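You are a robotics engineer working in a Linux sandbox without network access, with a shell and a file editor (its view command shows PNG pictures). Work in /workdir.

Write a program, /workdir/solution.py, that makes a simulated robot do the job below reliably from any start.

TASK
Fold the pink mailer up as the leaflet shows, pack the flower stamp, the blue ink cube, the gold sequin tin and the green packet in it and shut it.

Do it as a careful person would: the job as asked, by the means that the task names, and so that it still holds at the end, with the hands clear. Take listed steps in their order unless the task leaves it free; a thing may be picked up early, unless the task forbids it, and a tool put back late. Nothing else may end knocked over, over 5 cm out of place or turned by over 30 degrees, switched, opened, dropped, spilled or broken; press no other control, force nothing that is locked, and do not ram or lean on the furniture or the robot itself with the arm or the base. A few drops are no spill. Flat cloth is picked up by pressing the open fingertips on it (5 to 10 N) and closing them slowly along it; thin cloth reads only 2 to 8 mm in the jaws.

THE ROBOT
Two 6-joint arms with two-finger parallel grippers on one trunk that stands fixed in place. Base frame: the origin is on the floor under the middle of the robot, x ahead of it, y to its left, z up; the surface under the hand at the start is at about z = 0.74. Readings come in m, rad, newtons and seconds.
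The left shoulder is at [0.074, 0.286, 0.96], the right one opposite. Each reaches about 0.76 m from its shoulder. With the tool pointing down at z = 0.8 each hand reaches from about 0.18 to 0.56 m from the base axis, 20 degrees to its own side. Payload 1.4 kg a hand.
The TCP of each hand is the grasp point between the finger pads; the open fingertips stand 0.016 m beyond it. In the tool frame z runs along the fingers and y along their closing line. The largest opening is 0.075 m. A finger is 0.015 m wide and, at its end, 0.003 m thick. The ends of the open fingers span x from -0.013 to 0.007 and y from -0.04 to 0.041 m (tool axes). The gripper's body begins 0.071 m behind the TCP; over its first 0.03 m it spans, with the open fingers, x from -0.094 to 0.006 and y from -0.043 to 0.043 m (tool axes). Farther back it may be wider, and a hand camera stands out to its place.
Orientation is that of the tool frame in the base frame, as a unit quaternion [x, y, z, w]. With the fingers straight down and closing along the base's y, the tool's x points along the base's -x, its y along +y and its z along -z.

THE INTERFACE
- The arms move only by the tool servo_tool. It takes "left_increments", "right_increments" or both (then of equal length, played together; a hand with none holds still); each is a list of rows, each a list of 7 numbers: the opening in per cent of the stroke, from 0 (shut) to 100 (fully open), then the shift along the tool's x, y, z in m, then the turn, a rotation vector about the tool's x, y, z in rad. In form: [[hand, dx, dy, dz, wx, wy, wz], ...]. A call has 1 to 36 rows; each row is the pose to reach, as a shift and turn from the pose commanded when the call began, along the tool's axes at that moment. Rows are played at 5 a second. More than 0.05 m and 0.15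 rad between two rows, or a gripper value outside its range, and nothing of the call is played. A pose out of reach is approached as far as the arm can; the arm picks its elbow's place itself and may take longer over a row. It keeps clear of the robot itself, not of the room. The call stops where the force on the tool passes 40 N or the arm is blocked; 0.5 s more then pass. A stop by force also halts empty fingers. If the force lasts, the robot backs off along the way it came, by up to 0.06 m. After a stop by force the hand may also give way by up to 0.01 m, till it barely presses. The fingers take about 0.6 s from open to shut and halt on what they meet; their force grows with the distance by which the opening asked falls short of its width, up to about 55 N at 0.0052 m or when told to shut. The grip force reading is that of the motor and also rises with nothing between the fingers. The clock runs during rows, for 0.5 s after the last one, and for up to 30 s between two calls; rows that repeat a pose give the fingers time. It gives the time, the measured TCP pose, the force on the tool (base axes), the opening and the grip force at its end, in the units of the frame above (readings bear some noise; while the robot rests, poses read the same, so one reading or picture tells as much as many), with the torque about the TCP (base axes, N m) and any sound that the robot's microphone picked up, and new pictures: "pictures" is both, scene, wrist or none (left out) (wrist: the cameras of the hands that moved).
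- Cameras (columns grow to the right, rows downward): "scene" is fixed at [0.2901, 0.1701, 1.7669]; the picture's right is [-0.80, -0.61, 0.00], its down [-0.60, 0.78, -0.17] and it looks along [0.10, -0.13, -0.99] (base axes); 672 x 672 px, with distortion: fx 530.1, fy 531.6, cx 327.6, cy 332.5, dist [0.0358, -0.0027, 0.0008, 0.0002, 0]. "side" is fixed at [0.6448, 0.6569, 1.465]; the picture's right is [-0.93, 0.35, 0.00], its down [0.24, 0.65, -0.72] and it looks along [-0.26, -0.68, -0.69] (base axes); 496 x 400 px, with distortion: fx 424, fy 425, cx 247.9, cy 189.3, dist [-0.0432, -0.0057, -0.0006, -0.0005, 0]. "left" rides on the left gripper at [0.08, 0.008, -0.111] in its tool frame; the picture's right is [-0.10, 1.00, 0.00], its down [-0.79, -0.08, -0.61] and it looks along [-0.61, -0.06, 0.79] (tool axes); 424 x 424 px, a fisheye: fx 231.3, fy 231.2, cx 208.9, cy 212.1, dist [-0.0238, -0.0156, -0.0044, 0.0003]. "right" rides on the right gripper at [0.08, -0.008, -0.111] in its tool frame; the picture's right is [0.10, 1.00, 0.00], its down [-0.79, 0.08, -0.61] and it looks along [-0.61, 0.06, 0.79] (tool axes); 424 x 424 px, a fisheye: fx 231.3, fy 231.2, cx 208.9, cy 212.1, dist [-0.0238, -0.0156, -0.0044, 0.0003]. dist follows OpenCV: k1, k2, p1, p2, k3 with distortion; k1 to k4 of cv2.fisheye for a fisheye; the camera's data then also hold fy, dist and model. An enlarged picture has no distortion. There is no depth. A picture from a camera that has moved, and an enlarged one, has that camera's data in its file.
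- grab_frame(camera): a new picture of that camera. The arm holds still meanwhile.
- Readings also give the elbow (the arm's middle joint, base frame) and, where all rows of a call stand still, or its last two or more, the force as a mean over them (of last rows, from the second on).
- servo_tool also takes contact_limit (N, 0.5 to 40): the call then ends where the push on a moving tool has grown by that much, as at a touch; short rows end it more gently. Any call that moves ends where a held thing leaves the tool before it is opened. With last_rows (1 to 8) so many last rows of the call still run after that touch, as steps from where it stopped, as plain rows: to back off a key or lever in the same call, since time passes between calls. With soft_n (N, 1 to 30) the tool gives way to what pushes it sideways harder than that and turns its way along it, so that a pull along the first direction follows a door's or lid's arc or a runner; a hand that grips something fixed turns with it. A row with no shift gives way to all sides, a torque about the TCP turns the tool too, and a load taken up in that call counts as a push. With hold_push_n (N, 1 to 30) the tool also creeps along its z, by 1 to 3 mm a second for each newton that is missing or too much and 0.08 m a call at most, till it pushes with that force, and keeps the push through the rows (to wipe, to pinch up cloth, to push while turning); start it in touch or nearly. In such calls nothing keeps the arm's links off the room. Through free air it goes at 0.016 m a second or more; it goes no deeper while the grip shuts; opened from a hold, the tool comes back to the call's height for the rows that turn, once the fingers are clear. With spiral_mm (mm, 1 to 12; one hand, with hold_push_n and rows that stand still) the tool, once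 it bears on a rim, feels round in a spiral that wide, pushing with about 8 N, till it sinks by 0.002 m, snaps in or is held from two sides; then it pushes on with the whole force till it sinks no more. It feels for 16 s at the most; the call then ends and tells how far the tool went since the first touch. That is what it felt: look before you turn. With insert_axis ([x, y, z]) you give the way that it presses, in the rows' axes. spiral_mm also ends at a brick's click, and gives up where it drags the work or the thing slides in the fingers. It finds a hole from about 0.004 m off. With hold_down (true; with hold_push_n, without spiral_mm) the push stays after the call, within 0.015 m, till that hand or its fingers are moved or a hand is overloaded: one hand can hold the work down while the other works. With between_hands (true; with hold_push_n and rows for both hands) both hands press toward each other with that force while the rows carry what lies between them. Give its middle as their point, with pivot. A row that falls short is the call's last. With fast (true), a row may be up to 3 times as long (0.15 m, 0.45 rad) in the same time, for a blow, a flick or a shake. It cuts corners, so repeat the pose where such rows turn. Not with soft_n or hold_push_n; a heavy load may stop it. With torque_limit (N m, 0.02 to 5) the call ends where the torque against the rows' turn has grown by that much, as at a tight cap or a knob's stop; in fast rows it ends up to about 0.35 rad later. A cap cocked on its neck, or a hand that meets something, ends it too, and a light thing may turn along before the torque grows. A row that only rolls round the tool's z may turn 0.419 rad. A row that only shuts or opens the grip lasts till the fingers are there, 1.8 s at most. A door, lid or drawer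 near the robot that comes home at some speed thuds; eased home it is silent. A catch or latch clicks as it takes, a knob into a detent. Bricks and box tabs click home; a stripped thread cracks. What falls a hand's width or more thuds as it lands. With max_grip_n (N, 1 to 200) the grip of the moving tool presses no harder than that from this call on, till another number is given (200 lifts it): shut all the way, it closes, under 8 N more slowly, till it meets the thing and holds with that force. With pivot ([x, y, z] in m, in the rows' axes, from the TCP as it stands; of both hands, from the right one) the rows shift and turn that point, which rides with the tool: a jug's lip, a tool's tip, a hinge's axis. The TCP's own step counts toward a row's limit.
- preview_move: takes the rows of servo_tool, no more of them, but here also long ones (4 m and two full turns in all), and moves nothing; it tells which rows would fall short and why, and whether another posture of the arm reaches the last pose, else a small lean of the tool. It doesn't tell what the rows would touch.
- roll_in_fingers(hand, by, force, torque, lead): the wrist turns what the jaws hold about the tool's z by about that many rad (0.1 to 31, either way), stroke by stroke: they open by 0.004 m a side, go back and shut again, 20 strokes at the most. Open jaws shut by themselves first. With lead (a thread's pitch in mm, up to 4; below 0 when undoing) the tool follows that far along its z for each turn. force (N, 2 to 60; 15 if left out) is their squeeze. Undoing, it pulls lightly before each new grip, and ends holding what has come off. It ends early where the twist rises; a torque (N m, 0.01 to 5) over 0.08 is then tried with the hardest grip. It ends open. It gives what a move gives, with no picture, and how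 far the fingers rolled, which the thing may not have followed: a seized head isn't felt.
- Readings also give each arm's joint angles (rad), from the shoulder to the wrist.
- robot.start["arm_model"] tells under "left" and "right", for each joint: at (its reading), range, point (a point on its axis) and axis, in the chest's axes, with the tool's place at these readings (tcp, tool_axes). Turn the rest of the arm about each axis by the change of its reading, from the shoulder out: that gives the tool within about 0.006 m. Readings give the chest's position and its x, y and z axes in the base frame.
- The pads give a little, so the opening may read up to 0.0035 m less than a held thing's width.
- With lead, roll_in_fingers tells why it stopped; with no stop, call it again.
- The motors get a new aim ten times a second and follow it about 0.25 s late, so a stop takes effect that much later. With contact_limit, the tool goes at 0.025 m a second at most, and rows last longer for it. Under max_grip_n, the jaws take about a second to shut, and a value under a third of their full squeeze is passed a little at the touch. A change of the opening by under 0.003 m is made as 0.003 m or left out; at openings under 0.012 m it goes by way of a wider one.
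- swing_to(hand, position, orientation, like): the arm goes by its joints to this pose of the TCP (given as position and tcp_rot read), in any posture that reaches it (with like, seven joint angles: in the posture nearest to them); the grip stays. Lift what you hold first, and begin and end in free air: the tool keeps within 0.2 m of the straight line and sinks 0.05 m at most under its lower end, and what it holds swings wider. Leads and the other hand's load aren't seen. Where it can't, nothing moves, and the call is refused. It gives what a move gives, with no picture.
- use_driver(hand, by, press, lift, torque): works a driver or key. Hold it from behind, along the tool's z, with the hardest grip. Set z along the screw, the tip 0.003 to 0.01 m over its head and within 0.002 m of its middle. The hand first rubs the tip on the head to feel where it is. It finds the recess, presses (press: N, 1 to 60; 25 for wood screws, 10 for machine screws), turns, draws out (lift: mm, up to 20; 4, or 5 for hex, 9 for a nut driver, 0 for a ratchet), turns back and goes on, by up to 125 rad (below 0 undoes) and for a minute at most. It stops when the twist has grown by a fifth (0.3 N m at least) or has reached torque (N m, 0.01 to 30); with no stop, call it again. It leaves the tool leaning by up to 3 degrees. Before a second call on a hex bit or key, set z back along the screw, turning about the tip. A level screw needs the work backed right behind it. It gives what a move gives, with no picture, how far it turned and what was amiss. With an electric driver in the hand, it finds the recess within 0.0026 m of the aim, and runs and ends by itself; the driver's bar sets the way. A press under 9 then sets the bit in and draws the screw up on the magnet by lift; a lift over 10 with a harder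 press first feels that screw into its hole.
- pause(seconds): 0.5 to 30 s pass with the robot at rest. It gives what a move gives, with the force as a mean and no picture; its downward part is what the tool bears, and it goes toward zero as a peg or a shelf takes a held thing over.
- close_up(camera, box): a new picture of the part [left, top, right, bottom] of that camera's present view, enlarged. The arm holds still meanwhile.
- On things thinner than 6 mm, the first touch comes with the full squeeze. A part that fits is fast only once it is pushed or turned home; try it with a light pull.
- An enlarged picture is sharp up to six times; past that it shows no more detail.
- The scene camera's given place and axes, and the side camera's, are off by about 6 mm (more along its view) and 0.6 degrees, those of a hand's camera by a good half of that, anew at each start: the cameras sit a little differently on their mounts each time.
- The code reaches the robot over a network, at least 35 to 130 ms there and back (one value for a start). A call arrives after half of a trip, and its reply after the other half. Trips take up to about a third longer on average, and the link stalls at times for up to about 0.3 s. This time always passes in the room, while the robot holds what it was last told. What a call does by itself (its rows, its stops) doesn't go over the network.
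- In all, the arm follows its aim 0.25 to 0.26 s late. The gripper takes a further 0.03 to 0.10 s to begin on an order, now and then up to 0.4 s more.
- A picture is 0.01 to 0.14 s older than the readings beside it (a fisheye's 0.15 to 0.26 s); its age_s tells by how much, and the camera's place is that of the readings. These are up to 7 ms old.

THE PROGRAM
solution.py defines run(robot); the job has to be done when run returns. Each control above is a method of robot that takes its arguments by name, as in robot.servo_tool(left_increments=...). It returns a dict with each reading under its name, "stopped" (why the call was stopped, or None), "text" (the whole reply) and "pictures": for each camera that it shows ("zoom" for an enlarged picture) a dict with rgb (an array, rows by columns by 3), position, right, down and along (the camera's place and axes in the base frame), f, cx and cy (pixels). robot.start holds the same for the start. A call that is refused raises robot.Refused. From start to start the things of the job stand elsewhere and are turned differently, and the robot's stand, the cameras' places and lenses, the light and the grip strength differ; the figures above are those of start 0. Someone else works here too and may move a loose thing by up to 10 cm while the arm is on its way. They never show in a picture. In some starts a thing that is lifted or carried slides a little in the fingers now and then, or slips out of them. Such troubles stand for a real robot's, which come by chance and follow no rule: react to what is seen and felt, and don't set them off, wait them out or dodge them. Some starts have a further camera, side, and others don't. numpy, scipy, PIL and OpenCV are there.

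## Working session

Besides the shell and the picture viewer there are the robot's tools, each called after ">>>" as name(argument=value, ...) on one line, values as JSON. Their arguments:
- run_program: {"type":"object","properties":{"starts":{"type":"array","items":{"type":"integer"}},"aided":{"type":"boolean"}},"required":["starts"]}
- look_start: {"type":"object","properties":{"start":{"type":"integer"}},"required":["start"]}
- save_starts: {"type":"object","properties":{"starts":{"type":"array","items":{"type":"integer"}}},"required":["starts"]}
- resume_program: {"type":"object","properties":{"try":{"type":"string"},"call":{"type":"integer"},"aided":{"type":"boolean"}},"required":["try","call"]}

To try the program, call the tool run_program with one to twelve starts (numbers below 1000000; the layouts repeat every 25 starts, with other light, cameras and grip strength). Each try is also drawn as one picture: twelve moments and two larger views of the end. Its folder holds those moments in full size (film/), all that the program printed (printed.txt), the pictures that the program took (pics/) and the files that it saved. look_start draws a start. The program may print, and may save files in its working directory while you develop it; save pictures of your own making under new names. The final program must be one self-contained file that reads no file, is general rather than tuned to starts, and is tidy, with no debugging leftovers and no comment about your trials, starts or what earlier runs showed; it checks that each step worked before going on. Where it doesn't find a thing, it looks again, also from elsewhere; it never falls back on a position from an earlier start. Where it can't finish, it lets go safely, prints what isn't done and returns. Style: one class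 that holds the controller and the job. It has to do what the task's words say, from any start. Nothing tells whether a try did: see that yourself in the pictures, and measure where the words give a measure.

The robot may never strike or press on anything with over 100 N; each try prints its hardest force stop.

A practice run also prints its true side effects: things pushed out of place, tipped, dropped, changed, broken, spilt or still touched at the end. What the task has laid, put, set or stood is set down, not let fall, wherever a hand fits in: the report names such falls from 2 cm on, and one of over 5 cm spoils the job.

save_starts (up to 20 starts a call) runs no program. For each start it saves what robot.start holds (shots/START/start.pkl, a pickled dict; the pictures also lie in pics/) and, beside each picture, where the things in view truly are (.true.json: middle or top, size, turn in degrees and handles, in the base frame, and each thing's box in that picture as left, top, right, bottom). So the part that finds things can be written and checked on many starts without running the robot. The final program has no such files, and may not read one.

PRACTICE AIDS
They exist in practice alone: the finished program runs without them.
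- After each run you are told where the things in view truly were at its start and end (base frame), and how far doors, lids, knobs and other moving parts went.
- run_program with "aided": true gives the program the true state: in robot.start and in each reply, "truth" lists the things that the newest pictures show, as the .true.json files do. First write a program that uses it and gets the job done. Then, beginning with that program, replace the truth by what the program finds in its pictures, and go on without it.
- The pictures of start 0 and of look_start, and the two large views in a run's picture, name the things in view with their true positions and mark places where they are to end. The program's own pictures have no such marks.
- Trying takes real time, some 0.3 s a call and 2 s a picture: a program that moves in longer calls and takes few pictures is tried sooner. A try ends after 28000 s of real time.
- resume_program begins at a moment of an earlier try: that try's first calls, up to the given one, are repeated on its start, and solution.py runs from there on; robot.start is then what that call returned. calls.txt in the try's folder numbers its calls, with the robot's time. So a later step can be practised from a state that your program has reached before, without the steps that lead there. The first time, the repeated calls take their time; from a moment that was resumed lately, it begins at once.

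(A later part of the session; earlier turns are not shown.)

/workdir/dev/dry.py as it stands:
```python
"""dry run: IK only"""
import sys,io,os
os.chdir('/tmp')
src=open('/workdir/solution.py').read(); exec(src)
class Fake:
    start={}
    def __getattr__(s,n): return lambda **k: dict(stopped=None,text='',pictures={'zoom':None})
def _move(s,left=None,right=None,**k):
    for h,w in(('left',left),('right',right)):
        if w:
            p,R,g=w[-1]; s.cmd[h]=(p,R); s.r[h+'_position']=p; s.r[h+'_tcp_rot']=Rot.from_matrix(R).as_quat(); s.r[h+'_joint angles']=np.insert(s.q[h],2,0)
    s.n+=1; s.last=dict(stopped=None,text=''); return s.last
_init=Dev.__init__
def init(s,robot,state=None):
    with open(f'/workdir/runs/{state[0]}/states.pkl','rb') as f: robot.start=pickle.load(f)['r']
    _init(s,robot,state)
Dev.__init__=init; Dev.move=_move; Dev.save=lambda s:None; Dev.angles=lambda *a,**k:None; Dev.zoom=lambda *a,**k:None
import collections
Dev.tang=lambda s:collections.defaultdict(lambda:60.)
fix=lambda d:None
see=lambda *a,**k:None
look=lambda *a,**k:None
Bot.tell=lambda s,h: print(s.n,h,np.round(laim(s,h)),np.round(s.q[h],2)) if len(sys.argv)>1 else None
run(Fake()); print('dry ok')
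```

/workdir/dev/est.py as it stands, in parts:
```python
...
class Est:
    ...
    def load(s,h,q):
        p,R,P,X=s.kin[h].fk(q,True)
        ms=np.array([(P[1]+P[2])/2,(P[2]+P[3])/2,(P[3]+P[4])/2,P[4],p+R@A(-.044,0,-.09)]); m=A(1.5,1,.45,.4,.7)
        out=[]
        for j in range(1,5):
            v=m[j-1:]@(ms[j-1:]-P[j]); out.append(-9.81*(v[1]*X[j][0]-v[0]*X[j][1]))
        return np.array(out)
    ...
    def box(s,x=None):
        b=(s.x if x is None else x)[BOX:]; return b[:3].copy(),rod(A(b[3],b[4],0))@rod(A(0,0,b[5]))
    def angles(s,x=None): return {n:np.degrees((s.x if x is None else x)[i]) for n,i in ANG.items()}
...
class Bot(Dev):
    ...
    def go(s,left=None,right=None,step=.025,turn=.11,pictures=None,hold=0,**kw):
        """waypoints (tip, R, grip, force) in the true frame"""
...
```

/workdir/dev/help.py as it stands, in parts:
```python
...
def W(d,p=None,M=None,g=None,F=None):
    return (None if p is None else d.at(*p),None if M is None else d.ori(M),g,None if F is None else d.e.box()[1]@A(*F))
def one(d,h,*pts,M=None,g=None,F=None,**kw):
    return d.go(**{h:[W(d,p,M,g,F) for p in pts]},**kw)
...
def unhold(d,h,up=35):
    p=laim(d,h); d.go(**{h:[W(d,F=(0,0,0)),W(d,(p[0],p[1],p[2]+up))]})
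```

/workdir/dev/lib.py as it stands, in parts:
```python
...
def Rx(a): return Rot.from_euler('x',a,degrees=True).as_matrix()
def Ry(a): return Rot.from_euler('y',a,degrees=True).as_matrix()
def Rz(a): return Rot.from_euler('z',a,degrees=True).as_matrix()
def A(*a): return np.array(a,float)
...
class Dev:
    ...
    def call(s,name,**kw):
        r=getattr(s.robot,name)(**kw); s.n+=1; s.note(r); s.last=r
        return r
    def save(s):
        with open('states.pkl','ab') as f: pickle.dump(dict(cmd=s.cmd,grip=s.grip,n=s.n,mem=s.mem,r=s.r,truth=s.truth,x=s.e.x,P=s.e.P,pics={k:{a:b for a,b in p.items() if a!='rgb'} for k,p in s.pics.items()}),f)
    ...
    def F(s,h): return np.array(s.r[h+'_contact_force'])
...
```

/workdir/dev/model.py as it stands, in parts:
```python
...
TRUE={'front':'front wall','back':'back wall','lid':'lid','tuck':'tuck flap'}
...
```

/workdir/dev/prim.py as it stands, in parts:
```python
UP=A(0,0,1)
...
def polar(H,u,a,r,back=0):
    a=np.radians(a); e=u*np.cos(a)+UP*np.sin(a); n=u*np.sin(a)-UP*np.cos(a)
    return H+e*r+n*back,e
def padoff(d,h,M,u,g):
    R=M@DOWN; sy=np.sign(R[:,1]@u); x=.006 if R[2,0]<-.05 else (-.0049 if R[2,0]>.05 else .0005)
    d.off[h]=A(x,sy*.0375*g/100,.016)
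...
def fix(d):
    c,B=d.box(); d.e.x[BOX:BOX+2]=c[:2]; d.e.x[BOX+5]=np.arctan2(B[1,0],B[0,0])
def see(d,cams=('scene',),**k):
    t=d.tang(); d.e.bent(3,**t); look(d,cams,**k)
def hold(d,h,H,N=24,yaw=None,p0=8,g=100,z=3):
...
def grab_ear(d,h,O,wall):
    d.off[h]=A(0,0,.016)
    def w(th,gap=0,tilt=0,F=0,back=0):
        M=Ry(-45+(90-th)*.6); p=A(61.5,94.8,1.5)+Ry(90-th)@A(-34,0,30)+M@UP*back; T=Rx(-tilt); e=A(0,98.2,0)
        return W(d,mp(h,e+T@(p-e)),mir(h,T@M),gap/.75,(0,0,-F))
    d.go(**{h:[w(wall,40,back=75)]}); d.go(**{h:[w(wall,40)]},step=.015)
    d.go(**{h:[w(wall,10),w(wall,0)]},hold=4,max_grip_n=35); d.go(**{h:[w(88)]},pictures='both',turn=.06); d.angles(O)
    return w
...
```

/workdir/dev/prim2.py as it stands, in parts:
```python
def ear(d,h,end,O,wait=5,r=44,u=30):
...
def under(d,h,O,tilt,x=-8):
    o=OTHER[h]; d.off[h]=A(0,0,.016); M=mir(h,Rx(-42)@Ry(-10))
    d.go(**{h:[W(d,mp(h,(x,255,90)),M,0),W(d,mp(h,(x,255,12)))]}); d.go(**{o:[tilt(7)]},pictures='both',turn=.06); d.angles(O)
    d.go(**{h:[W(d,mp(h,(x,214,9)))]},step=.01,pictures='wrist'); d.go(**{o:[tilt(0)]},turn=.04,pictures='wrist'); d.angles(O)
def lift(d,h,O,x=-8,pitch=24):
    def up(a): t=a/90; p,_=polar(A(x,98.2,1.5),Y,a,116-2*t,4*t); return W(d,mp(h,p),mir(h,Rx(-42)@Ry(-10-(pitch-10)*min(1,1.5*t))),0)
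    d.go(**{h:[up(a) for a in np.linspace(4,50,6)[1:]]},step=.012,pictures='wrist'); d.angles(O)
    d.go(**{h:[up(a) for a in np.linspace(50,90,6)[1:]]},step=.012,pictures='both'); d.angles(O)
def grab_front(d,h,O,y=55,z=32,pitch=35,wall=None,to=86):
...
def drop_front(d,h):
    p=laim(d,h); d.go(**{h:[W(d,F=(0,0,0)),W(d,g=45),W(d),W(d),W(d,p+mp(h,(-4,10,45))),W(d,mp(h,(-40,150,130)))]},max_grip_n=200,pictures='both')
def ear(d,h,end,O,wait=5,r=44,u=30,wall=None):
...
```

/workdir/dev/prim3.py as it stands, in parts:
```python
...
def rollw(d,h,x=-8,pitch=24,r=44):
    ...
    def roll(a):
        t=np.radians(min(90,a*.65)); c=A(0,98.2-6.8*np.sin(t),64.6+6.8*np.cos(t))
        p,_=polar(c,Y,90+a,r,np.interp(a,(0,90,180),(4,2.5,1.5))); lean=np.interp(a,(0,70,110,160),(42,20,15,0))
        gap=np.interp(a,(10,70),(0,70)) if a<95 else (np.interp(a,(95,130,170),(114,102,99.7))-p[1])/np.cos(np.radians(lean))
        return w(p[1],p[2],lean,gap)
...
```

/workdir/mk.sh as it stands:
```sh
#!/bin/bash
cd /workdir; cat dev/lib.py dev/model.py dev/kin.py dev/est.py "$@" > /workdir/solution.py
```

```bash
cd /workdir; python3 - <<'E'
import pickle,numpy as np
f=open('/workdir/runs/066_start12/states.pkl','rb')
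while True:
    try: s=pickle.load(f)
    except EOFError: break
    t=s['truth']; o=[]
    for k in ('right back ear','left back ear','right front ear','left front ear'):
        v=t['pink mailer '+k]
        if v['n']==s['n']: a=v['axis']; o.append(f"{k}: {90-np.degrees(np.arcsin(abs(a[0])/.993)):.1f} {a[0]}")
    print(s['n'],' | '.join(o))
E
```

```text
110 
111 right back ear: 59.8 -0.5 | left back ear: 59.8 0.5 | right front ear: 86.0 -0.07 | left front ear: 86.0 0.07
112 right back ear: 59.8 -0.5 | left back ear: 59.8 0.5 | right front ear: 86.0 -0.07 | left front ear: 86.0 0.07
113 right back ear: 59.8 -0.5 | left back ear: 59.8 0.5 | right front ear: 86.0 -0.07 | left front ear: 86.0 0.07
114 right back ear: 60.4 -0.49 | right front ear: 80.1 -0.17 | left front ear: 80.1 0.17
115 right back ear: 61.1 -0.48 | left back ear: 61.1 0.48 | right front ear: 80.1 -0.17 | left front ear: 80.1 0.17
116 right back ear: 77.8 -0.21 | left back ear: 77.8 0.21 | right front ear: 80.1 -0.17 | left front ear: 80.1 0.17
117 right back ear: 79.6 -0.18 | left back ear: 79.6 0.18 | right front ear: 81.9 -0.14 | left front ear: 81.9 0.14
118 right back ear: 83.1 -0.12 | left back ear: 83.1 0.12 | right front ear: 84.8 -0.09 | left front ear: 84.8 0.09
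119 right back ear: 83.1 -0.12 | left back ear: 83.1 0.12 | right front ear: 84.8 -0.09 | left front ear: 84.8 0.09
120 right back ear: 83.1 -0.12 | left back ear: 83.1 0.12 | right front ear: 84.8 -0.09 | left front ear: 84.8 0.09
121 right back ear: 83.1 -0.12 | left back ear: 83.1 0.12 | right front ear: 84.8 -0.09 | left front ear: 84.8 0.09
122 right back ear: 83.1 -0.12 | left back ear: 83.1 0.12 | right front ear: 84.8 -0.09 | left front ear: 84.8 0.09
123 right back ear: 83.1 -0.12 | left back ear: 83.1 0.12 | right front ear: 84.8 -0.09 | left front ear: 84.8 0.09
125 right back ear: 83.1 -0.12 | left back ear: 83.1 0.12 | right front ear: 85.4 -0.08 | left front ear: 85.4 0.08
127 right back ear: 83.6 -0.11 | left back ear: 83.6 0.11 | right front ear: 85.4 -0.08 | left front ear: 85.4 0.08
128 right back ear: 83.6 -0.11 | left back ear: 83.6 0.11 | right front ear: 85.4 -0.08 | left front ear: 85.4 0.08
```

```bash
cd /workdir; cat > dev/e47.py <<'E'
def run(robot):
    d=Bot(robot,('066_start12',120)); O='fearL bearL fearR bearR outerR topR innerR'; h='right'
    w,_=rollw(d,h)
    for a,r in((138,48),(146,52),(154,55),(162,57)):
        d.go(**{h:[rollw(d,h,r=r)[1](a)]},step=.004,pictures='wrist',hold=1); d.angles(O)
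    d.go(**{h:[w(94.8-12,8,0,26),w(94.8-12,34,0,26)]},hold=1,pictures='wrist'); d.angles(O)
    for g in(16,12,10):
        d.go(**{h:[w(94.8-g/2+2,34,0,g)]},hold=2,pictures='wrist'); d.angles(O); print(d.r[h+'_grasp_force'])
    for z in(30,26,22,18,14,10):
        d.go(**{h:[w(94.8-5+2,z,0,10)]},hold=1,pictures='wrist'); d.angles(O); print(d.r[h+'_grasp_force'])
        if d.F(h)[2]>22: break
    d.go(**{h:[w(94.8-3,z,0,6)]},hold=3,pictures='wrist'); d.angles(O); print(d.r[h+'_grasp_force'])
    d.go(**{h:[w(94.8-15,24,0,30),w(94.8-15,24,0,30),w(94.8-15,100,0,30)]},pictures='both'); d.angles(O)
    d.save()
E
./mk.sh dev/help.py dev/prim.py dev/prim2.py dev/prim3.py dev/e47.py; python3 dev/dry.py | tail -1
```

```text
dry ok
```

>>> resume_program(try="066_start12", call=120, aided=true)

```text
start 12: the program ran to its end; ended at 319 s after 18 calls; force stops 0; side effects: swap box left front ear is still touched; swap box left back ear is still touched; swap box flap is still touched; picture: runs/067_start12/film.png
truly, at the start (base frame, m): pink mailer middle [0.445, 0.045, 0.741], turned -89.0 degrees; flower stamp middle [0.395, -0.292, 0.757], turned -95.0 degrees; pink mailer inside top [0.449, 0.045, 0.743], turned -89.0 degrees; blue ink cube middle [0.467, -0.305, 0.757], turned -109.0 degrees; gold sequin tin middle [0.54, -0.319, 0.757], turned -101.0 degrees; green packet middle [0.611, -0.332, 0.757], turned -97.0 degrees; pink mailer front wall middle [0.353, 0.043, 0.741], turned to 0.0 degrees (shut 90.0, open 0.0); pink mailer right front ear middle [0.357, -0.08, 0.741], turned to -0.0 degrees (shut 90.0, open 0.0); pink mailer left front ear middle [0.351, 0.165, 0.741], turned to -0.0 degrees (shut 90.0, open 0.0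); pink mailer right outer wall middle [0.449, -0.085, 0.741], turned to 0.0 degrees (shut 90.0, open 0.0); pink mailer left outer wall middle [0.442, 0.175, 0.741], turned to 0.0 degrees (shut 90.0, open 0.0); swap goods board middle [0.503, -0.312, 0.744], turned -101.0 degrees; pink mailer right inner wall middle [0.45, -0.154, 0.741], turned to 0.0 degrees (shut 90.0, open 0.0); pink mailer right wall top middle [0.449, -0.12, 0.741], turned to 0.0 degrees (shut 90.0, open 0.0); pink mailer left wall top middle [0.441, 0.21, 0.741], turned to 0.0 degrees (shut 90.0, open 0.0); pink mailer left inner wall middle [0.441, 0.244, 0.741], turned to 0.0 degrees (shut 90.0, open 0.0)
truly, at the end (base frame, m): pink mailer middle [0.411, 0.114, 0.747], turned -83.0 degrees; flower stamp middle [0.395, -0.292, 0.757], turned -95.0 degrees; pink mailer inside top [0.415, 0.115, 0.749], turned -83.0 degrees; blue ink cube middle [0.467, -0.305, 0.757], turned -109.0 degrees; gold sequin tin middle [0.54, -0.319, 0.757], turned -101.0 degrees; green packet middle [0.611, -0.332, 0.757], turned -97.0 degrees; pink mailer right inner wall middle [0.424, 0.01, 0.822], turned to 71.6 degrees (shut 90.0, open 0.0); pink mailer left back ear middle [0.437, 0.222, 0.774], turned to 74.7 degrees (shut 90.0, open 0.0); pink mailer left front ear middle [0.363, 0.205, 0.774], turned to 92.5 degrees (shut 90.0, open 0.0); pink mailer right wall top middle [0.427, -0.019, 0.808], turned to 33.1 degrees (shut 90.0, open 0.0); pink mailer right front ear middle [0.386, 0.017, 0.785], turned to 89.4 degrees (shut 90.0, open 0.0); pink mailer left outer wall middle [0.395, 0.243, 0.742], turned to 3.4 degrees (shut 90.0, open 0.0); pink mailer right outer wall middle [0.425, -0.001, 0.779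], turned to 51.7 degrees (shut 90.0, open 0.0); pink mailer right back ear middle [0.46, 0.026, 0.786], turned to 88.1 degrees (shut 90.0, open 0.0); pink mailer left wall top middle [0.391, 0.278, 0.742], turned to 0.2 degrees (shut 90.0, open 0.0); pink mailer left lid wing middle [0.472, 0.239, 0.864], turned to 13.2 degrees (shut 90.0, open 0.0)
truly, parts that move: pink mailer front wall turns from 90 (shut) to 0 (open) degrees: 0 at the start, 0 to 85.4 on the way, 80.4 at the end; pink mailer right front ear turns from 90 (shut) to 0 (open) degrees: -0 at the start, -0 to 101.1 on the way, 89.4 at the end; pink mailer left front ear turns from 90 (shut) to 0 (open) degrees: -0 at the start, -0 to 95.6 on the way, 92.5 at the end; pink mailer right outer wall turns from 90 (shut) to 0 (open) degrees: 0 at the start, 0 to 91.1 on the way, 51.7 at the end; pink mailer left outer wall turns from 90 (shut) to 0 (open) degrees: 0 at the start, 0 to 3.4 on the way, 3.4 at the end; pink mailer right inner wall turns from 90 (shut) to 0 (open) degrees: 0 at the start, 0 to 125 on the way, 71.6 at the end; pink mailer right wall top turns from 90 (shut) to 0 (open) degrees: 0 at the start, 0 to 59.5 on the way, 33.1 at the end; pink mailer left wall top turns from 90 (shut) to 0 (open) degrees: 0 at the start, 0 to 0.2 on the way, 0.2 at the end
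.6  5.3 -2.8] rot=1.2 F=[ 2.1  1.9 -1.3] gap=14.8
   ang: fearL=93.3 bearL=75.7 fearR=90.0 bearR=89.9 outerR=90.4 topR=46.3 innerR=124.4 | [0.41, 0.117, 0.744] 6.0 2
4.3
STOPPED stopped in row 2 (right hand): the held thing left the tool; the commanded pose is now the
#128 t=308.1 r tip=[ -6.2 -93.3  32.2] err=[ 1.8  3.5 -1.8] rot=1.0 F=[ 0.5  2.2 -1.1] gap=10.6
   ang: fearL=93.1 bearL=75.4 fearR=90.0 bearR=89.9 outerR=90.4 topR=54.9 innerR=121.7 | [0.41, 0.117, 0.745] 7.0 2
5.8
#129 t=309.3 r tip=[ -6.3 -93.4  32.2] err=[ 1.7  3.4 -1.8] rot=1.0 F=[1.4 2.1 1.2] gap=10.6
   ang: fearL=93.0 bearL=75.3 fearR=90.0 bearR=89.9 outerR=90.4 topR=55.8 innerR=121.1 | [0.41, 0.117, 0.745] 7.0 2
5.3
#130 t=310.3 r tip=[ -6.3 -93.7  31.2] err=[1.7 3.2 1.2] rot=1.0 F=[-0.6  0.1  0.2] gap=10.4
   ang: fearL=92.9 bearL=75.2 fearR=90.0 bearR=89.9 outerR=90.4 topR=56.2 innerR=120.9 | [0.41, 0.117, 0.745] 7.0 2
3.9
#131 t=311.3 r tip=[ -6.7 -94.   27.2] err=[1.3 2.8 1.2] rot=0.8 F=[ 0.5 -0.1  0.5] gap=10.4
   ang: fearL=91.9 bearL=74.0 fearR=90.0 bearR=90.0 outerR=90.4 topR=56.9 innerR=120.5 | [0.41, 0.117, 0.742] 7.0 1
3.8
#132 t=312.3 r tip=[ -6.7 -94.6  24.3] err=[1.3 2.2 2.3] rot=0.9 F=[-1.2 -0.4  4.6] gap=10.1
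   ang: fearL=91.4 bearL=73.5 fearR=90.0 bearR=90.0 outerR=90.4 topR=57.5 innerR=120.2 | [0.41, 0.117, 0.741] 7.0 0
2.8
#133 t=313.2 r tip=[ -6.2 -94.6  20.4] err=[1.9 2.2 2.4] rot=0.7 F=[-0.4  0.5  3.2] gap=10.1
   ang: fearL=91.4 bearL=73.5 fearR=90.0 bearR=90.0 outerR=90.4 topR=58.1 innerR=120.0 | [0.41, 0.117, 0.741] 7.0 0
2.8
STOPPED stopped in row 1 (right hand): the held thing left the tool; the commanded pose is now the
#135 t=315.3 r tip=[ -5.7 -94.8  16.8] err=[2.4 2.  2.8] rot=0.7 F=[-1.3  0.3  3.3] gap=10.1
   ang: fearL=92.3 bearL=74.4 fearR=90.0 bearR=90.0 outerR=90.4 topR=58.6 innerR=119.8 | [0.41, 0.117, 0.741] 7.0 0
2.1
#136 t=316.3 r tip=[ -5.7 -94.5  13.4] err=[2.3 2.3 3.4] rot=0.9 F=[-0.4 -0.8  3.2] gap=10.1
   ang: fearL=92.3 bearL=74.4 fearR=90.0 bearR=90.0 outerR=90.4 topR=58.8 innerR=119.7 | [0.41, 0.117, 0.741] 7.0 0
2.6
#137 t=317.6 r tip=[ -5.9 -94.   12.9] err=[2.1 0.8 2.9] rot=0.4 F=[-2.7 -1.7  5.3] gap=8.4
   ang: fearL=92.3 bearL=74.4 fearR=89.9 bearR=90.0 outerR=90.4 topR=59.5 innerR=120.1 | [0.41, 0.117, 0.741] 7.0 0
37.0
#138 t=319.4 r tip=[-10.5 -94.9  98.4] err=[-2.5 -0.1 -1.6] rot=0.4 F=[-0.7 -0.9 -1. ] gap=30.5
   ang: fearL=92.5 bearL=74.7 fearR=89.4 bearR=88.1 outerR=51.7 topR=33.1 innerR=71.6 | [0.411, 0.114, 0.747] 7.0 3
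```

```bash
cd /workdir; cat runs/067_start12/printed.txt | cut -c1-160 | head -30
```

```text
#121 t=299.1 r tip=[ -4.7 -76.2  28.3] err=[3.3 3.5 0.6] rot=1.0 F=[-1.1 -1.3  2.3] gap=43.7
   ang: fearL=94.7 bearL=77.5 fearR=94.7 bearR=89.8 outerR=89.4 topR=42.2 innerR=97.7 | [0.411, 0.118, 0.741] 7.0 0
#122 t=300.3 r tip=[ -4.8 -78.6  22.5] err=[3.2 2.4 1.4] rot=0.9 F=[-0.8 -0.6  1.8] gap=38.6
   ang: fearL=94.5 bearL=77.3 fearR=90.1 bearR=89.2 outerR=88.1 topR=41.0 innerR=107.2 | [0.411, 0.118, 0.741] 7.0 0
#123 t=301.4 r tip=[ -5.1 -80.7  15.8] err=[2.9 2.5 0.4] rot=0.6 F=[ 0.2  0.2 -0.4] gap=33.9
   ang: fearL=94.4 bearL=77.2 fearR=90.1 bearR=89.4 outerR=89.0 topR=39.8 innerR=114.3 | [0.411, 0.118, 0.742] 7.0 0
#124 t=303.2 r tip=[ -5.7 -83.8  10.4] err=[ 2.3  2.3 -0.6] rot=0.8 F=[0.5 0.7 0.2] gap=29.1
   ang: fearL=94.2 bearL=76.9 fearR=89.9 bearR=89.5 outerR=89.8 topR=38.4 innerR=121.6 | [0.41, 0.118, 0.741] 7.0 0
#125 t=304.6 r tip=[ -5.9 -88.1  30.2] err=[ 2.1  7.7 -3.8] rot=1.8 F=[ 0.8  1.1 -1.1] gap=26.3
   ang: fearL=93.6 bearL=76.1 fearR=89.9 bearR=89.6 outerR=90.0 topR=34.4 innerR=125.0 | [0.41, 0.118, 0.744] 7.0 1
#126 t=305.8 r tip=[ -6.4 -91.5  31.2] err=[ 1.6  5.3 -2.8] rot=1.2 F=[ 2.1  1.9 -1.3] gap=14.8
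   ang: fearL=93.3 bearL=75.7 fearR=90.0 bearR=89.9 outerR=90.4 topR=46.3 innerR=124.4 | [0.41, 0.117, 0.744] 6.0 2
4.3
STOPPED stopped in row 2 (right hand): the held thing left the tool; the commanded pose is now the
#128 t=308.1 r tip=[ -6.2 -93.3  32.2] err=[ 1.8  3.5 -1.8] rot=1.0 F=[ 0.5  2.2 -1.1] gap=10.6
   ang: fearL=93.1 bearL=75.4 fearR=90.0 bearR=89.9 outerR=90.4 topR=54.9 innerR=121.7 | [0.41, 0.117, 0.745] 7.0 2
5.8
#129 t=309.3 r tip=[ -6.3 -93.4  32.2] err=[ 1.7  3.4 -1.8] rot=1.0 F=[1.4 2.1 1.2] gap=10.6
   ang: fearL=93.0 bearL=75.3 fearR=90.0 bearR=89.9 outerR=90.4 topR=55.8 innerR=121.1 | [0.41, 0.117, 0.745] 7.0 2
5.3
#130 t=310.3 r tip=[ -6.3 -93.7  31.2] err=[1.7 3.2 1.2] rot=1.0 F=[-0.6  0.1  0.2] gap=10.4
   ang: fearL=92.9 bearL=75.2 fearR=90.0 bearR=89.9 outerR=90.4 topR=56.2 innerR=120.9 | [0.41, 0.117, 0.745] 7.0 2
3.9
#131 t=311.3 r tip=[ -6.7 -94.   27.2] err=[1.3 2.8 1.2] rot=0.8 F=[ 0.5 -0.1  0.5] gap=10.4
   ang: fearL=91.9 bearL=74.0 fearR=90.0 bearR=90.0 outerR=90.4 topR=56.9 innerR=120.5 | [0.41, 0.117, 0.742] 7.0 1
3.8
#132 t=312.3 r tip=[ -6.7 -94.6  24.3] err=[1.3 2.2 2.3] rot=0.9 F=[-1.2 -0.4  4.6] gap=10.1
   ang: fearL=91.4 bearL=73.5 fearR=90.0 bearR=90.0 outerR=90.4 topR=57.5 innerR=120.2 | [0.41, 0.117, 0.741] 7.0 0
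2.8
#133 t=313.2 r tip=[ -6.2 -94.6  20.4] err=[1.9 2.2 2.4] rot=0.7 F=[-0.4  0.5  3.2] gap=10.1
```

```bash
cd /workdir; cat >> dev/prim3.py <<'E'
def front(d,O,top=154):
    h='left'; M=Rx(-33)@Ry(-18)@Rz(-90); H=A(-61.5,48,1.5)
    unhold(d,'right',90)
    d.go(left=[W(d,(-20,190,120)),W(d,(-60,150,140),M,40)],right=[W(d,(10,-100,110),Rz(90)@Ry(-42),10)],pictures='both')
    fix(d); see(d,('left','right','scene'))
    hold(d,'right',(16,-42),yaw=90,p0=42,N=24,g=10)
    padoff(d,h,M,-X,40); a0=d.tang()['front']; E,_=polar(H,-X,a0,62.8,1.5); T=E+A(3,0,-12)
    one(d,h,T-X*22+UP*30,T-X*16,M=M,g=40); one(d,h,T,step=.006)
    def w(a,F=1): return W(d,polar(H,-X,a,np.interp(a,(20,70),(56,54)),1.5)[0]+UP*3,F=Ry(a)@UP*F*np.interp(a,(20,60,135),(0,2,3.5)))
    d.go(left=[w(a) for a in np.linspace(a0-5,142,14)],step=.01,pictures='wrist',hold=1); d.angles(O)
    for a in range(147,175,4):
        d.go(left=[w(a)],hold=1,pictures='wrist'); d.angles(O)
        if d.tang()['front']>top or d.F(h)[2]>25: break
    d.call('pause',seconds=7)
    d.go(left=[w(a,0) for a in np.linspace(a,70,8)]+[W(d,polar(H,-X,60,80,14)[0]+UP*10)],step=.015,pictures='wrist',hold=1); d.angles(O)
    unhold(d,'right',90)
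    d.go(left=[W(d,(-60,190,130))],right=[W(d,(-40,-120,110))],pictures='both'); fix(d); d.angles(O)
def tang(s):
    t={n:s.truth['pink mailer '+k]['now'] for n,k in TRUE.items() if 'pink mailer '+k in s.truth}
    for n,e in(('front','fear'),('back','bear')):
        v=max((s.truth['pink mailer '+TRUE[e+k]] for k in 'LR'),key=lambda v:v['n'])
        if v['n']>s.truth['pink mailer '+TRUE[n]]['n']:
            a=np.array(v['axis']); a=a*np.sign(a[2])@s.box()[1]; t[n]=np.degrees(np.arctan2(a[2],a[0]*(1 if n=='back' else -1)))
    return t
def angles(s,only):
    m=s.truth['pink mailer']; t=s.tang()
    print('   ang:',' '.join(f"{n}={t[n]:.1f}{'' if s.truth['pink mailer '+TRUE[n]]['n']==s.n else '*'}" for n in only.split() if n in t),'|',m['centre'],m['yaw']+90,m['tilt'])
Dev.tang=tang; Dev.angles=angles
E
cat > dev/e48.py <<'E'
def run(robot):
    d=Bot(robot,('064_start12',64)); O='front back fearL fearR'
    fix(d); front(d,O); O='front back wingL fearL bearL fearR bearR'
    see(d,('left','right','scene')); h='left'
    grab_front(d,'right',O); fix(d)
    ear(d,h,1,O); ear(d,h,-1,O,wall=86); fix(d)
    tilt=grab_front(d,'left',O,wall=86); drop_front(d,'right'); d.angles(O); fix(d)
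    h='right'
    ear(d,h,1,O); ear(d,h,-1,O,wall=86); fix(d)
    O='front back fearR bearR bearL outerR topR innerR'
    under(d,h,O,tilt); lift(d,h,O); w,roll=rollw(d,h)
    d.go(**{h:[roll(a) for a in np.linspace(0,45,6)[1:]]},step=.008,pictures='wrist'); d.angles(O)
    drop_front(d,'left'); d.angles(O); fix(d)
    g=grab_ear(d,'left',O,d.tang()['back']); d.go(left=[g(90,F=5)],pictures='wrist'); d.angles(O)
    for lo,hi in((45,65),(65,85),(85,105),(105,130),(130,150),(150,165)):
        d.go(**{h:[roll(a) for a in np.linspace(lo,hi,4)[1:]]},step=.008,pictures='wrist'); d.angles(O)
    d.go(**{h:[w(94.8-g/2,24,0,g) for g in(16,13,10,7)]},hold=3,pictures='both'); d.angles(O); print(d.r[h+'_grasp_force'])
    d.go(**{h:[w(94.8-15,24,0,30),w(94.8-15,24,0,30),w(94.8-15,100,0,30)]},pictures='both'); d.angles(O)
    d.save()
E
./mk.sh dev/help.py dev/prim.py dev/prim2.py dev/prim3.py dev/e48.py; python3 dev/dry.py | tail -1
```

```text
dry ok
```

>>> resume_program(try="064_start12", call=64, aided=true)

```text
start 12: the program ran to its end; ended at 310 s after 64 calls; force stops 1, the hardest at 44 N; side effects: swap box left back ear is still touched; swap box right inner is still touched; picture: runs/068_start12/film.png
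truly, at the start (base frame, m): pink mailer middle [0.445, 0.045, 0.741], turned -89.0 degrees; flower stamp middle [0.395, -0.292, 0.757], turned -95.0 degrees; pink mailer inside top [0.449, 0.045, 0.743], turned -89.0 degrees; blue ink cube middle [0.467, -0.305, 0.757], turned -109.0 degrees; gold sequin tin middle [0.54, -0.319, 0.757], turned -101.0 degrees; green packet middle [0.611, -0.332, 0.757], turned -97.0 degrees; pink mailer front wall middle [0.353, 0.043, 0.741], turned to 0.0 degrees (shut 90.0, open 0.0); pink mailer right front ear middle [0.357, -0.08, 0.741], turned to -0.0 degrees (shut 90.0, open 0.0); pink mailer left front ear middle [0.351, 0.165, 0.741], turned to -0.0 degrees (shut 90.0, open 0.0); pink mailer right outer wall middle [0.449, -0.085, 0.741], turned to 0.0 degrees (shut 90.0, open 0.0); pink mailer left outer wall middle [0.442, 0.175, 0.741], turned to 0.0 degrees (shut 90.0, open 0.0); swap goods board middle [0.503, -0.312, 0.744], turned -101.0 degrees; pink mailer right inner wall middle [0.45, -0.154, 0.741], turned to 0.0 degrees (shut 90.0, open 0.0); pink mailer right wall top middle [0.449, -0.12, 0.741], turned to 0.0 degrees (shut 90.0, open 0.0); pink mailer left wall top middle [0.441, 0.21, 0.741], turned to 0.0 degrees (shut 90.0, open 0.0); pink mailer left inner wall middle [0.441, 0.244, 0.741], turned to 0.0 degrees (shut 90.0, open 0.0)
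truly, at the end (base frame, m): pink mailer middle [0.41, 0.225, 0.742], turned -98.0 degrees; flower stamp middle [0.395, -0.292, 0.757], turned -95.0 degrees; pink mailer inside top [0.414, 0.224, 0.743], turned -98.0 degrees; blue ink cube middle [0.467, -0.305, 0.757], turned -109.0 degrees; gold sequin tin middle [0.54, -0.319, 0.757], turned -101.0 degrees; green packet middle [0.611, -0.332, 0.757], turned -97.0 degrees; pink mailer left back ear middle [0.467, 0.31, 0.778], turned to 95.2 degrees (shut 90.0, open 0.0); pink mailer right inner wall middle [0.396, 0.118, 0.819], turned to 69.2 degrees (shut 90.0, open 0.0); pink mailer right wall top middle [0.393, 0.094, 0.798], turned to 19.4 degrees (shut 90.0, open 0.0); pink mailer left front ear middle [0.386, 0.323, 0.775], turned to 91.7 degrees (shut 90.0, open 0.0); pink mailer left outer wall middle [0.428, 0.354, 0.742], turned to 0.5 degrees (shut 90.0, open 0.0); pink mailer right outer wall middle [0.395, 0.111, 0.769], turned to 57.8 degrees (shut 90.0, open 0.0); pink mailer right front ear middle [0.36, 0.138, 0.775], turned to 93.1 degrees (shut 90.0, open 0.0); pink mailer right back ear middle [0.441, 0.122, 0.779], turned to 84.3 degrees (shut 90.0, open 0.0); pink mailer left wall top middle [0.433, 0.388, 0.742], turned to 0.6 degrees (shut 90.0, open 0.0); pink mailer left lid wing middle [0.522, 0.321, 0.86], turned to 2.7 degrees (shut 90.0, open 0.0)
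truly, parts that move: pink mailer front wall turns from 90 (shut) to 0 (open) degrees: 0 at the start, 0 to 156.1 on the way, 82.7 at the end; pink mailer right front ear turns from 90 (shut) to 0 (open) degrees: -0 at the start, -62.4 to 159.3 on the way, 93.1 at the end; pink mailer left front ear turns from 90 (shut) to 0 (open) degrees: -0 at the start, -62.4 to 158 on the way, 91.7 at the end; pink mailer right outer wall turns from 90 (shut) to 0 (open) degrees: 0 at the start, 0 to 93.7 on the way, 57.8 at the end; pink mailer left outer wall turns from 90 (shut) to 0 (open) degrees: 0 at the start, 0 to 5.6 on the way, 0.5 at the end; pink mailer right inner wall turns from 90 (shut) to 0 (open) degrees: 0 at the start, 0 to 113.1 on the way, 69.2 at the end; pink mailer right wall top turns from 90 (shut) to 0 (open) degrees: 0 at the start, -0.3 to 49.7 on the way, 19.4 at the end; pink mailer left wall top turns from 90 (shut) to 0 (open) degrees: 0 at the start, -0.1 to 0.7 on the way, 0.6 at the end
p=[ 51.4  94.8 123.8] err=[ 2.5 -0.   4. ] rot=1.9 F=[-1.9  0.2  0.6] gap=39.5
#117 t=285.3 l tip=[68.5 96.7 51. ] err=[3.  1.9 4.4] rot=1.7 F=[-0.3 -0.8  0.9] gap=39.5
#118 t=288.1 l tip=[69.2 97.6 50.1] err=[3.7 2.8 3.5] rot=1.6 F=[ 0.4 -0.6  0. ] gap=2.2
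#119 t=290.7 l tip=[45.7 98.9 45.6] err=[17.1  4.1 12.9] rot=4.4 F=[0.3 0.3 3.3] gap=2.2
   ang: front=82.5* back=69.6 fearR=93.2* bearR=84.2* bearL=91.7 outerR=53.2 topR=10.0 innerR=1.6 | [0.418, 0.22, 0.741] -4.0 0
#120 t=291.7 l tip=[40.8 97.6 43. ] err=[13.4  2.8 11.4] rot=4.2 F=[1.2 0.9 8.4] gap=2.2
   ang: front=82.5* back=71.3 fearR=93.2* bearR=84.2* bearL=91.6 outerR=53.3 topR=10.0 innerR=1.6 | [0.416, 0.219, 0.742] -4.0 0
#121 t=295.3 r tip=[ -8.7 -88.6  76.6] err=[-0.7 -3.8 -2.5] rot=1.0 F=[-2.7 -2.3  3. ] gap=63.6
   ang: front=82.4* back=71.3* fearR=115.7 bearR=101.1 bearL=94.8 outerR=92.9 topR=41.5 innerR=12.5 | [0.411, 0.224, 0.742] -8.0 0
#122 t=296.5 r tip=[ -8.8 -84.1  64.2] err=[-0.7 -1.8  0.2] rot=1.0 F=[-1.6 -4.7  5.3] gap=69.4
   ang: front=82.4* back=71.3* fearR=123.3 bearR=104.5 bearL=95.1 outerR=93.4 topR=49.7 innerR=31.4 | [0.41, 0.225, 0.741] -8.0 0
#123 t=297.7 r tip=[ -5.8 -74.3  54.9] err=[2.2 5.4 5.6] rot=1.8 F=[-1.8 -1.8  4.6] gap=64.7
   ang: front=82.4* back=71.3* fearR=128.7 bearR=102.7 bearL=95.1 outerR=93.7 topR=37.8 innerR=63.1 | [0.41, 0.225, 0.741] -8.0 0
#124 t=298.8 r tip=[ -4.4 -64.6  51.8] err=[ 3.6 14.6 16.8] rot=4.1 F=[-4.3 -5.4 19.6] gap=46.5
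   ang: front=82.4* back=71.8* fearR=124.1 bearR=100.8 bearL=95.1 outerR=93.5 topR=34.7 innerR=71.3 | [0.41, 0.225, 0.741] -8.0 0
#125 t=300.0 r tip=[ -5.4 -68.1  48. ] err=[ 2.6 16.3 21.5] rot=4.7 F=[-6.2 -7.1 26. ] gap=41.2
   ang: front=81.9* back=71.8* fearR=118.4 bearR=100.5 bearL=95.2 outerR=93.5 topR=10.9 innerR=98.1 | [0.41, 0.225, 0.741] -8.0 0
#126 t=301.2 r tip=[ -4.8 -70.5  44.8] err=[ 3.2 18.7 22.3] rot=5.9 F=[-5.1 -5.4 26.7] gap=39.5
   ang: front=81.9* back=71.8* fearR=115.2 bearR=99.3 bearL=95.2 outerR=93.2 topR=4.5 innerR=105.7 | [0.41, 0.225, 0.741] -8.0 0
#127 t=307.4 r tip=[ -3.9 -79.7  46.3] err=[ 4.1 15.1 22.3] rot=5.4 F=[-5.4 -4.2 27.6] gap=26.0
   ang: front=83.0* back=72.3* fearR=93.3 bearR=89.7 bearL=95.2 outerR=89.9 topR=14.2 innerR=113.1 | [0.41, 0.225, 0.741] -8.0 0
59.4
#128 t=309.7 r tip=[ -9.5 -94.7  97.6] err=[-1.5  0.1 -2.4] rot=1.1 F=[-0.9 -2.2 -1.2] gap=31.1
   ang: front=83.6* back=73.0* fearR=93.1 bearR=84.3 bearL=95.2 outerR=57.9 topR=19.4 innerR=69.3 | [0.41, 0.225, 0.742] -8.0 0
```

```bash
cd /workdir; grep -A1 -B1 "ang:" runs/068_start12/printed.txt | cut -c1-140 | grep -v "^--" | awk '/ang:/{print prev; print} {prev=$0}' | head -80
```

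```text
#72 t=156.9 l tip=[-20.5  48.   36.9] err=[-0.6 -0.  -2.1] rot=0.6 F=[-4.4  2.4  7.7] gap=30.8
   ang: front=139.0 back=61.5 fearL=-7.3 fearR=-7.3 | [0.407, 0.118, 0.741] 5.0 0
#73 t=157.9 l tip=[-18.   47.5  32.9] err=[-1.  -0.5 -2.2] rot=0.6 F=[-5.4  3.8 11.9] gap=30.8
   ang: front=143.9 back=61.5 fearL=-19.1 fearR=-19.1 | [0.407, 0.118, 0.741] 5.0 0
#74 t=158.9 l tip=[-16.5  46.9  30.1] err=[-1.5 -1.1 -1.9] rot=0.7 F=[-5.3  3.4 12.9] gap=30.8
   ang: front=147.5 back=61.5 fearL=-28.7 fearR=-28.7 | [0.407, 0.118, 0.741] 5.0 0
#75 t=159.9 l tip=[-15.1  46.9  27.4] err=[-1.9 -1.1 -1.3] rot=0.7 F=[-4.2  3.1 13.5] gap=30.8
   ang: front=150.9 back=61.5 fearL=-42.3 fearR=-42.3 | [0.407, 0.118, 0.741] 5.0 0
#76 t=160.8 l tip=[-13.7  46.   24. ] err=[-2.  -2.  -1.2] rot=0.7 F=[-3.5  2.2  8.9] gap=30.8
   ang: front=155.5 back=61.5 fearL=-59.6 fearR=-59.6 | [0.407, 0.118, 0.741] 5.0 0
#78 t=171.4 l tip=[-114.5   47.7   70.9] err=[-0.9 -0.3 -2.9] rot=0.1 F=[ 0.8 -0.6 -1.5] gap=30.8
   ang: front=87.5 back=61.5 fearL=-34.2 fearR=-34.2 | [0.407, 0.118, 0.741] 5.0 0
#80 t=175.6 r tip=[ -41.2 -120.4  107.6] err=[-1.2 -0.3 -2.4] rot=0.6 F=[-0.2  1.  -0.3] gap=7.6
   ang: front=87.5 back=61.3* fearL=-34.2 fearR=-34.2 | [0.407, 0.119, 0.741] 5.0 0
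#83 t=181.5 r tip=[-65.3 -58.3  27.3] err=[-1.5 -3.3 -4.7] rot=0.3 F=[0.5 1.  7.3] gap=2.5
   ang: front=86.0 back=60.4 wingL=3.0* fearL=-34.2 bearL=-0.3* fearR=-34.1 bearR=1.1 | [0.407, 0.119, 0.742] 5.0 0
#85 t=189.5 l tip=[ 39.2 100.3  47. ] err=[ 1.1 -0.5 -2.3] rot=0.5 F=[ 0.1  1.5 -2.1] gap=0.0
   ang: front=86.0 back=68.2 wingL=3.0 fearL=-34.1 bearL=88.6 fearR=-34.1 bearR=1.1* | [0.406, 0.119, 0.742] 6.0 0
#86 t=191.5 l tip=[60.9 60.9 40.8] err=[ 1.   0.3 -2. ] rot=0.8 F=[-1.4  1.2  1.1] gap=0.0
   ang: front=85.9 back=50.0 wingL=2.9 fearL=-34.1* bearL=146.9 fearR=-34.1 bearR=1.1* | [0.406, 0.119, 0.741] 5.0 0
#88 t=200.3 l tip=[ 41.8 140.1 117.9] err=[-0.4 -0.4 -4.1] rot=0.6 F=[ 0.1 -0.3 -0.5] gap=0.0
   ang: front=85.9 back=50.1* wingL=2.9 fearL=-34.1 bearL=86.2 fearR=-34.1 bearR=1.1* | [0.407, 0.119, 0.741] 5.0 0
#90 t=207.6 l tip=[-18.9  98.1  37. ] err=[ 0.8 -0.7  2.5] rot=1.2 F=[-1.6  1.3  1.1] gap=0.0
   ang: front=84.1 back=50.6* wingL=2.9* fearL=94.6 bearL=86.1 fearR=-34.1 bearR=1.0* | [0.412, 0.118, 0.742] 5.0 0
#91 t=209.4 l tip=[-39.5  59.   32.1] err=[-1.3  0.3 -1.1] rot=0.7 F=[-0.7  0.7 -0.7] gap=0.0
   ang: front=84.1 back=50.6 wingL=2.9* fearL=158.0 bearL=86.1 fearR=-34.1 bearR=1.0* | [0.412, 0.118, 0.742] 6.0 0
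#93 t=217.4 l tip=[-23.2 139.4 108.1] err=[ 0.5  0.8 -1.1] rot=1.8 F=[ 0.5 -0.1 -1.3] gap=0.0
   ang: front=84.3 back=50.5* wingL=2.9* fearL=92.3 bearL=86.1 fearR=-34.1 bearR=1.0* | [0.411, 0.119, 0.742] 6.0 0
#96 t=223.3 l tip=[-61.6  58.   28.8] err=[ 2.1  3.  -3.2] rot=1.6 F=[0.  1.1 6.2] gap=2.5
   ang: front=84.5 back=50.9* wingL=2.9* fearL=92.2 bearL=86.1 fearR=-34.1 bearR=1.0* | [0.413, 0.118, 0.742] 5.0 0
#97 t=226.3 r tip=[ -40.9 -150.   125.9] err=[-0.9  0.  -4.1] rot=1.5 F=[ 0.5  0.  -1.3] gap=33.3
   ang: front=84.7 back=50.9* wingL=2.9* fearL=92.2 bearL=86.1 fearR=-34.1 bearR=1.0* | [0.413, 0.118, 0.742] 5.0 0
#99 t=234.3 r tip=[  43.3 -103.4   49.3] err=[-2.9 -2.6 -3.2] rot=1.1 F=[-1.1 -0.9 -0.4] gap=0.0
   ang: front=84.8 back=59.7* wingL=2.9* fearL=92.2 bearL=86.1 fearR=-34.1 bearR=80.1 | [0.413, 0.119, 0.742] 6.0 0
#100 t=236.3 r tip=[ 66.5 -61.4  41.2] err=[-0.2 -0.8 -1.3] rot=0.8 F=[-0.5 -1.4  1.1] gap=0.0
   ang: front=84.7 back=47.0 wingL=2.9* fearL=92.2 bearL=86.1* fearR=-34.1* bearR=144.5 | [0.414, 0.119, 0.741] 6.0 0
#102 t=245.1 r tip=[  47.3 -143.6  121.7] err=[-2.6 -3.2 -2.9] rot=1.0 F=[ 0.4 -1.1 -1.2] gap=0.0
   ang: front=84.7 back=47.3* wingL=2.9* fearL=92.2 bearL=86.1 fearR=-34.1* bearR=84.3 | [0.414, 0.119, 0.741] 6.0 0
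#104 t=252.1 r tip=[-24.2 -98.3  33.3] err=[-4.5  0.5 -1.2] rot=1.2 F=[-1.7 -1.3  2.2] gap=0.0
   ang: front=84.9 back=47.6* wingL=2.9* fearL=92.2 bearL=86.0 fearR=94.1 bearR=84.2 | [0.414, 0.12, 0.741] 7.0 0
#105 t=253.9 r tip=[-44.2 -60.9  30.1] err=[-6.  -2.2 -3.1] rot=1.9 F=[ 1.7  0.9 -0.6] gap=0.0
   ang: front=84.8 back=47.6* wingL=2.9* fearL=92.2 bearL=86.0 fearR=159.2 bearR=84.2 | [0.414, 0.12, 0.741] 7.0 0
#107 t=261.8 r tip=[ -26.  -141.3  104. ] err=[-2.3 -2.7 -5.2] rot=1.4 F=[ 0.7  0.5 -1.1] gap=0.0
   ang: front=84.8 back=47.6* wingL=2.9* fearL=92.2 bearL=86.0 fearR=93.3 bearR=84.2 | [0.414, 0.12, 0.741] 7.0 0
#109 t=267.4 l tip=[-59.8  62.7  34.9] err=[ 4.   3.4 -2.1] rot=1.9 F=[ 0.9 -0.4 -0.5] gap=2.5
   ang: front=84.7 back=47.5 fearR=93.3 bearR=84.2* bearL=86.0 outerR=0.1 topR=-0.3 innerR=0.3 | [0.417, 0.122, 0.754] 7.0 7
#111 t=270.4 l tip=[-60.1  56.9  30.4] err=[ 3.6  1.9 -1.6] rot=1.6 F=[-0.   1.3 -0. ] gap=2.5
   ang: front=84.2 back=47.2* fearR=93.3 bearR=84.2* bearL=86.0 outerR=8.4 topR=4.3 innerR=3.7 | [0.418, 0.121, 0.742] 7.0 0
#112 t=273.0 r tip=[ -10.2 -177.5   84.2] err=[-2.2 -3.7 -3.9] rot=1.3 F=[ 1.2 -1.2 -0. ] gap=0.0
   ang: front=84.3 back=47.6* fearR=93.2 bearR=84.2 bearL=86.0 outerR=39.6 topR=9.1 innerR=8.3 | [0.418, 0.121, 0.742] 7.0 0
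#113 t=275.6 r tip=[  -9.1 -104.9  112.8] err=[-1.  -2.7 -2.7] rot=1.0 F=[-2.  -1.3  0. ] gap=0.0
   ang: front=84.2 back=47.6* fearR=93.2 bearR=84.2 bearL=86.0 outerR=81.7 topR=7.1 innerR=6.3 | [0.418, 0.122, 0.742] 8.0 0
#114 t=277.2 r tip=[ -7.7 -82.6  96.4] err=[0.3 1.5 2. ] rot=0.8 F=[-2.2 -1.4  3.2] gap=40.6
   ang: front=84.1 back=47.6* fearR=102.6 bearR=97.2 bearL=86.0 outerR=91.4 topR=26.5 innerR=13.7 | [0.418, 0.122, 0.742] 8.0 0
#115 t=280.2 l tip=[-36.7 150.7 130.8] err=[3.3 0.7 0.8] rot=1.6 F=[-0.1  0.4  0.5] gap=33.3
   ang: front=82.7 back=36.4* fearR=93.2 bearR=84.2 bearL=85.8 outerR=53.9 topR=10.5 innerR=1.8 | [0.413, 0.215, 0.754] -3.0 12
#119 t=290.7 l tip=[45.7 98.9 45.6] err=[17.1  4.1 12.9] rot=4.4 F=[0.3 0.3 3.3] gap=2.2
   ang: front=82.5* back=69.6 fearR=93.2* bearR=84.2* bearL=91.7 outerR=53.2 topR=10.0 innerR=1.6 | [0.418, 0.22, 0.741] -4.0 0
#120 t=291.7 l tip=[40.8 97.6 43. ] err=[13.4  2.8 11.4] rot=4.2 F=[1.2 0.9 8.4] gap=2.2
   ang: front=82.5* back=71.3 fearR=93.2* bearR=84.2* bearL=91.6 outerR=53.3 topR=10.0 innerR=1.6 | [0.416, 0.219, 0.742] -4.0 0
#121 t=295.3 r tip=[ -8.7 -88.6  76.6] err=[-0.7 -3.8 -2.5] rot=1.0 F=[-2.7 -2.3  3. ] gap=63.6
   ang: front=82.4* back=71.3* fearR=115.7 bearR=101.1 bearL=94.8 outerR=92.9 topR=41.5 innerR=12.5 | [0.411, 0.224, 0.742] -8.0 0
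#122 t=296.5 r tip=[ -8.8 -84.1  64.2] err=[-0.7 -1.8  0.2] rot=1.0 F=[-1.6 -4.7  5.3] gap=69.4
   ang: front=82.4* back=71.3* fearR=123.3 bearR=104.5 bearL=95.1 outerR=93.4 topR=49.7 innerR=31.4 | [0.41, 0.225, 0.741] -8.0 0
#123 t=297.7 r tip=[ -5.8 -74.3  54.9] err=[2.2 5.4 5.6] rot=1.8 F=[-1.8 -1.8  4.6] gap=64.7
   ang: front=82.4* back=71.3* fearR=128.7 bearR=102.7 bearL=95.1 outerR=93.7 topR=37.8 innerR=63.1 | [0.41, 0.225, 0.741] -8.0 0
#124 t=298.8 r tip=[ -4.4 -64.6  51.8] err=[ 3.6 14.6 16.8] rot=4.1 F=[-4.3 -5.4 19.6] gap=46.5
   ang: front=82.4* back=71.8* fearR=124.1 bearR=100.8 bearL=95.1 outerR=93.5 topR=34.7 innerR=71.3 | [0.41, 0.225, 0.741] -8.0 0
#125 t=300.0 r tip=[ -5.4 -68.1  48. ] err=[ 2.6 16.3 21.5] rot=4.7 F=[-6.2 -7.1 26. ] gap=41.2
   ang: front=81.9* back=71.8* fearR=118.4 bearR=100.5 bearL=95.2 outerR=93.5 topR=10.9 innerR=98.1 | [0.41, 0.225, 0.741] -8.0 0
#126 t=301.2 r tip=[ -4.8 -70.5  44.8] err=[ 3.2 18.7 22.3] rot=5.9 F=[-5.1 -5.4 26.7] gap=39.5
   ang: front=81.9* back=71.8* fearR=115.2 bearR=99.3 bearL=95.2 outerR=93.2 topR=4.5 innerR=105.7 | [0.41, 0.225, 0.741] -8.0 0
#127 t=307.4 r tip=[ -3.9 -79.7  46.3] err=[ 4.1 15.1 22.3] rot=5.4 F=[-5.4 -4.2 27.6] gap=26.0
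   ang: front=83.0* back=72.3* fearR=93.3 bearR=89.7 bearL=95.2 outerR=89.9 topR=14.2 innerR=113.1 | [0.41, 0.225, 0.741] -8.0 0
#128 t=309.7 r tip=[ -9.5 -94.7  97.6] err=[-1.5  0.1 -2.4] rot=1.1 F=[-0.9 -2.2 -1.2] gap=31.1
   ang: front=83.6* back=73.0* fearR=93.1 bearR=84.3 bearL=95.2 outerR=57.9 topR=19.4 innerR=69.3 | [0.41, 0.225, 0.742] -8.0 0
```

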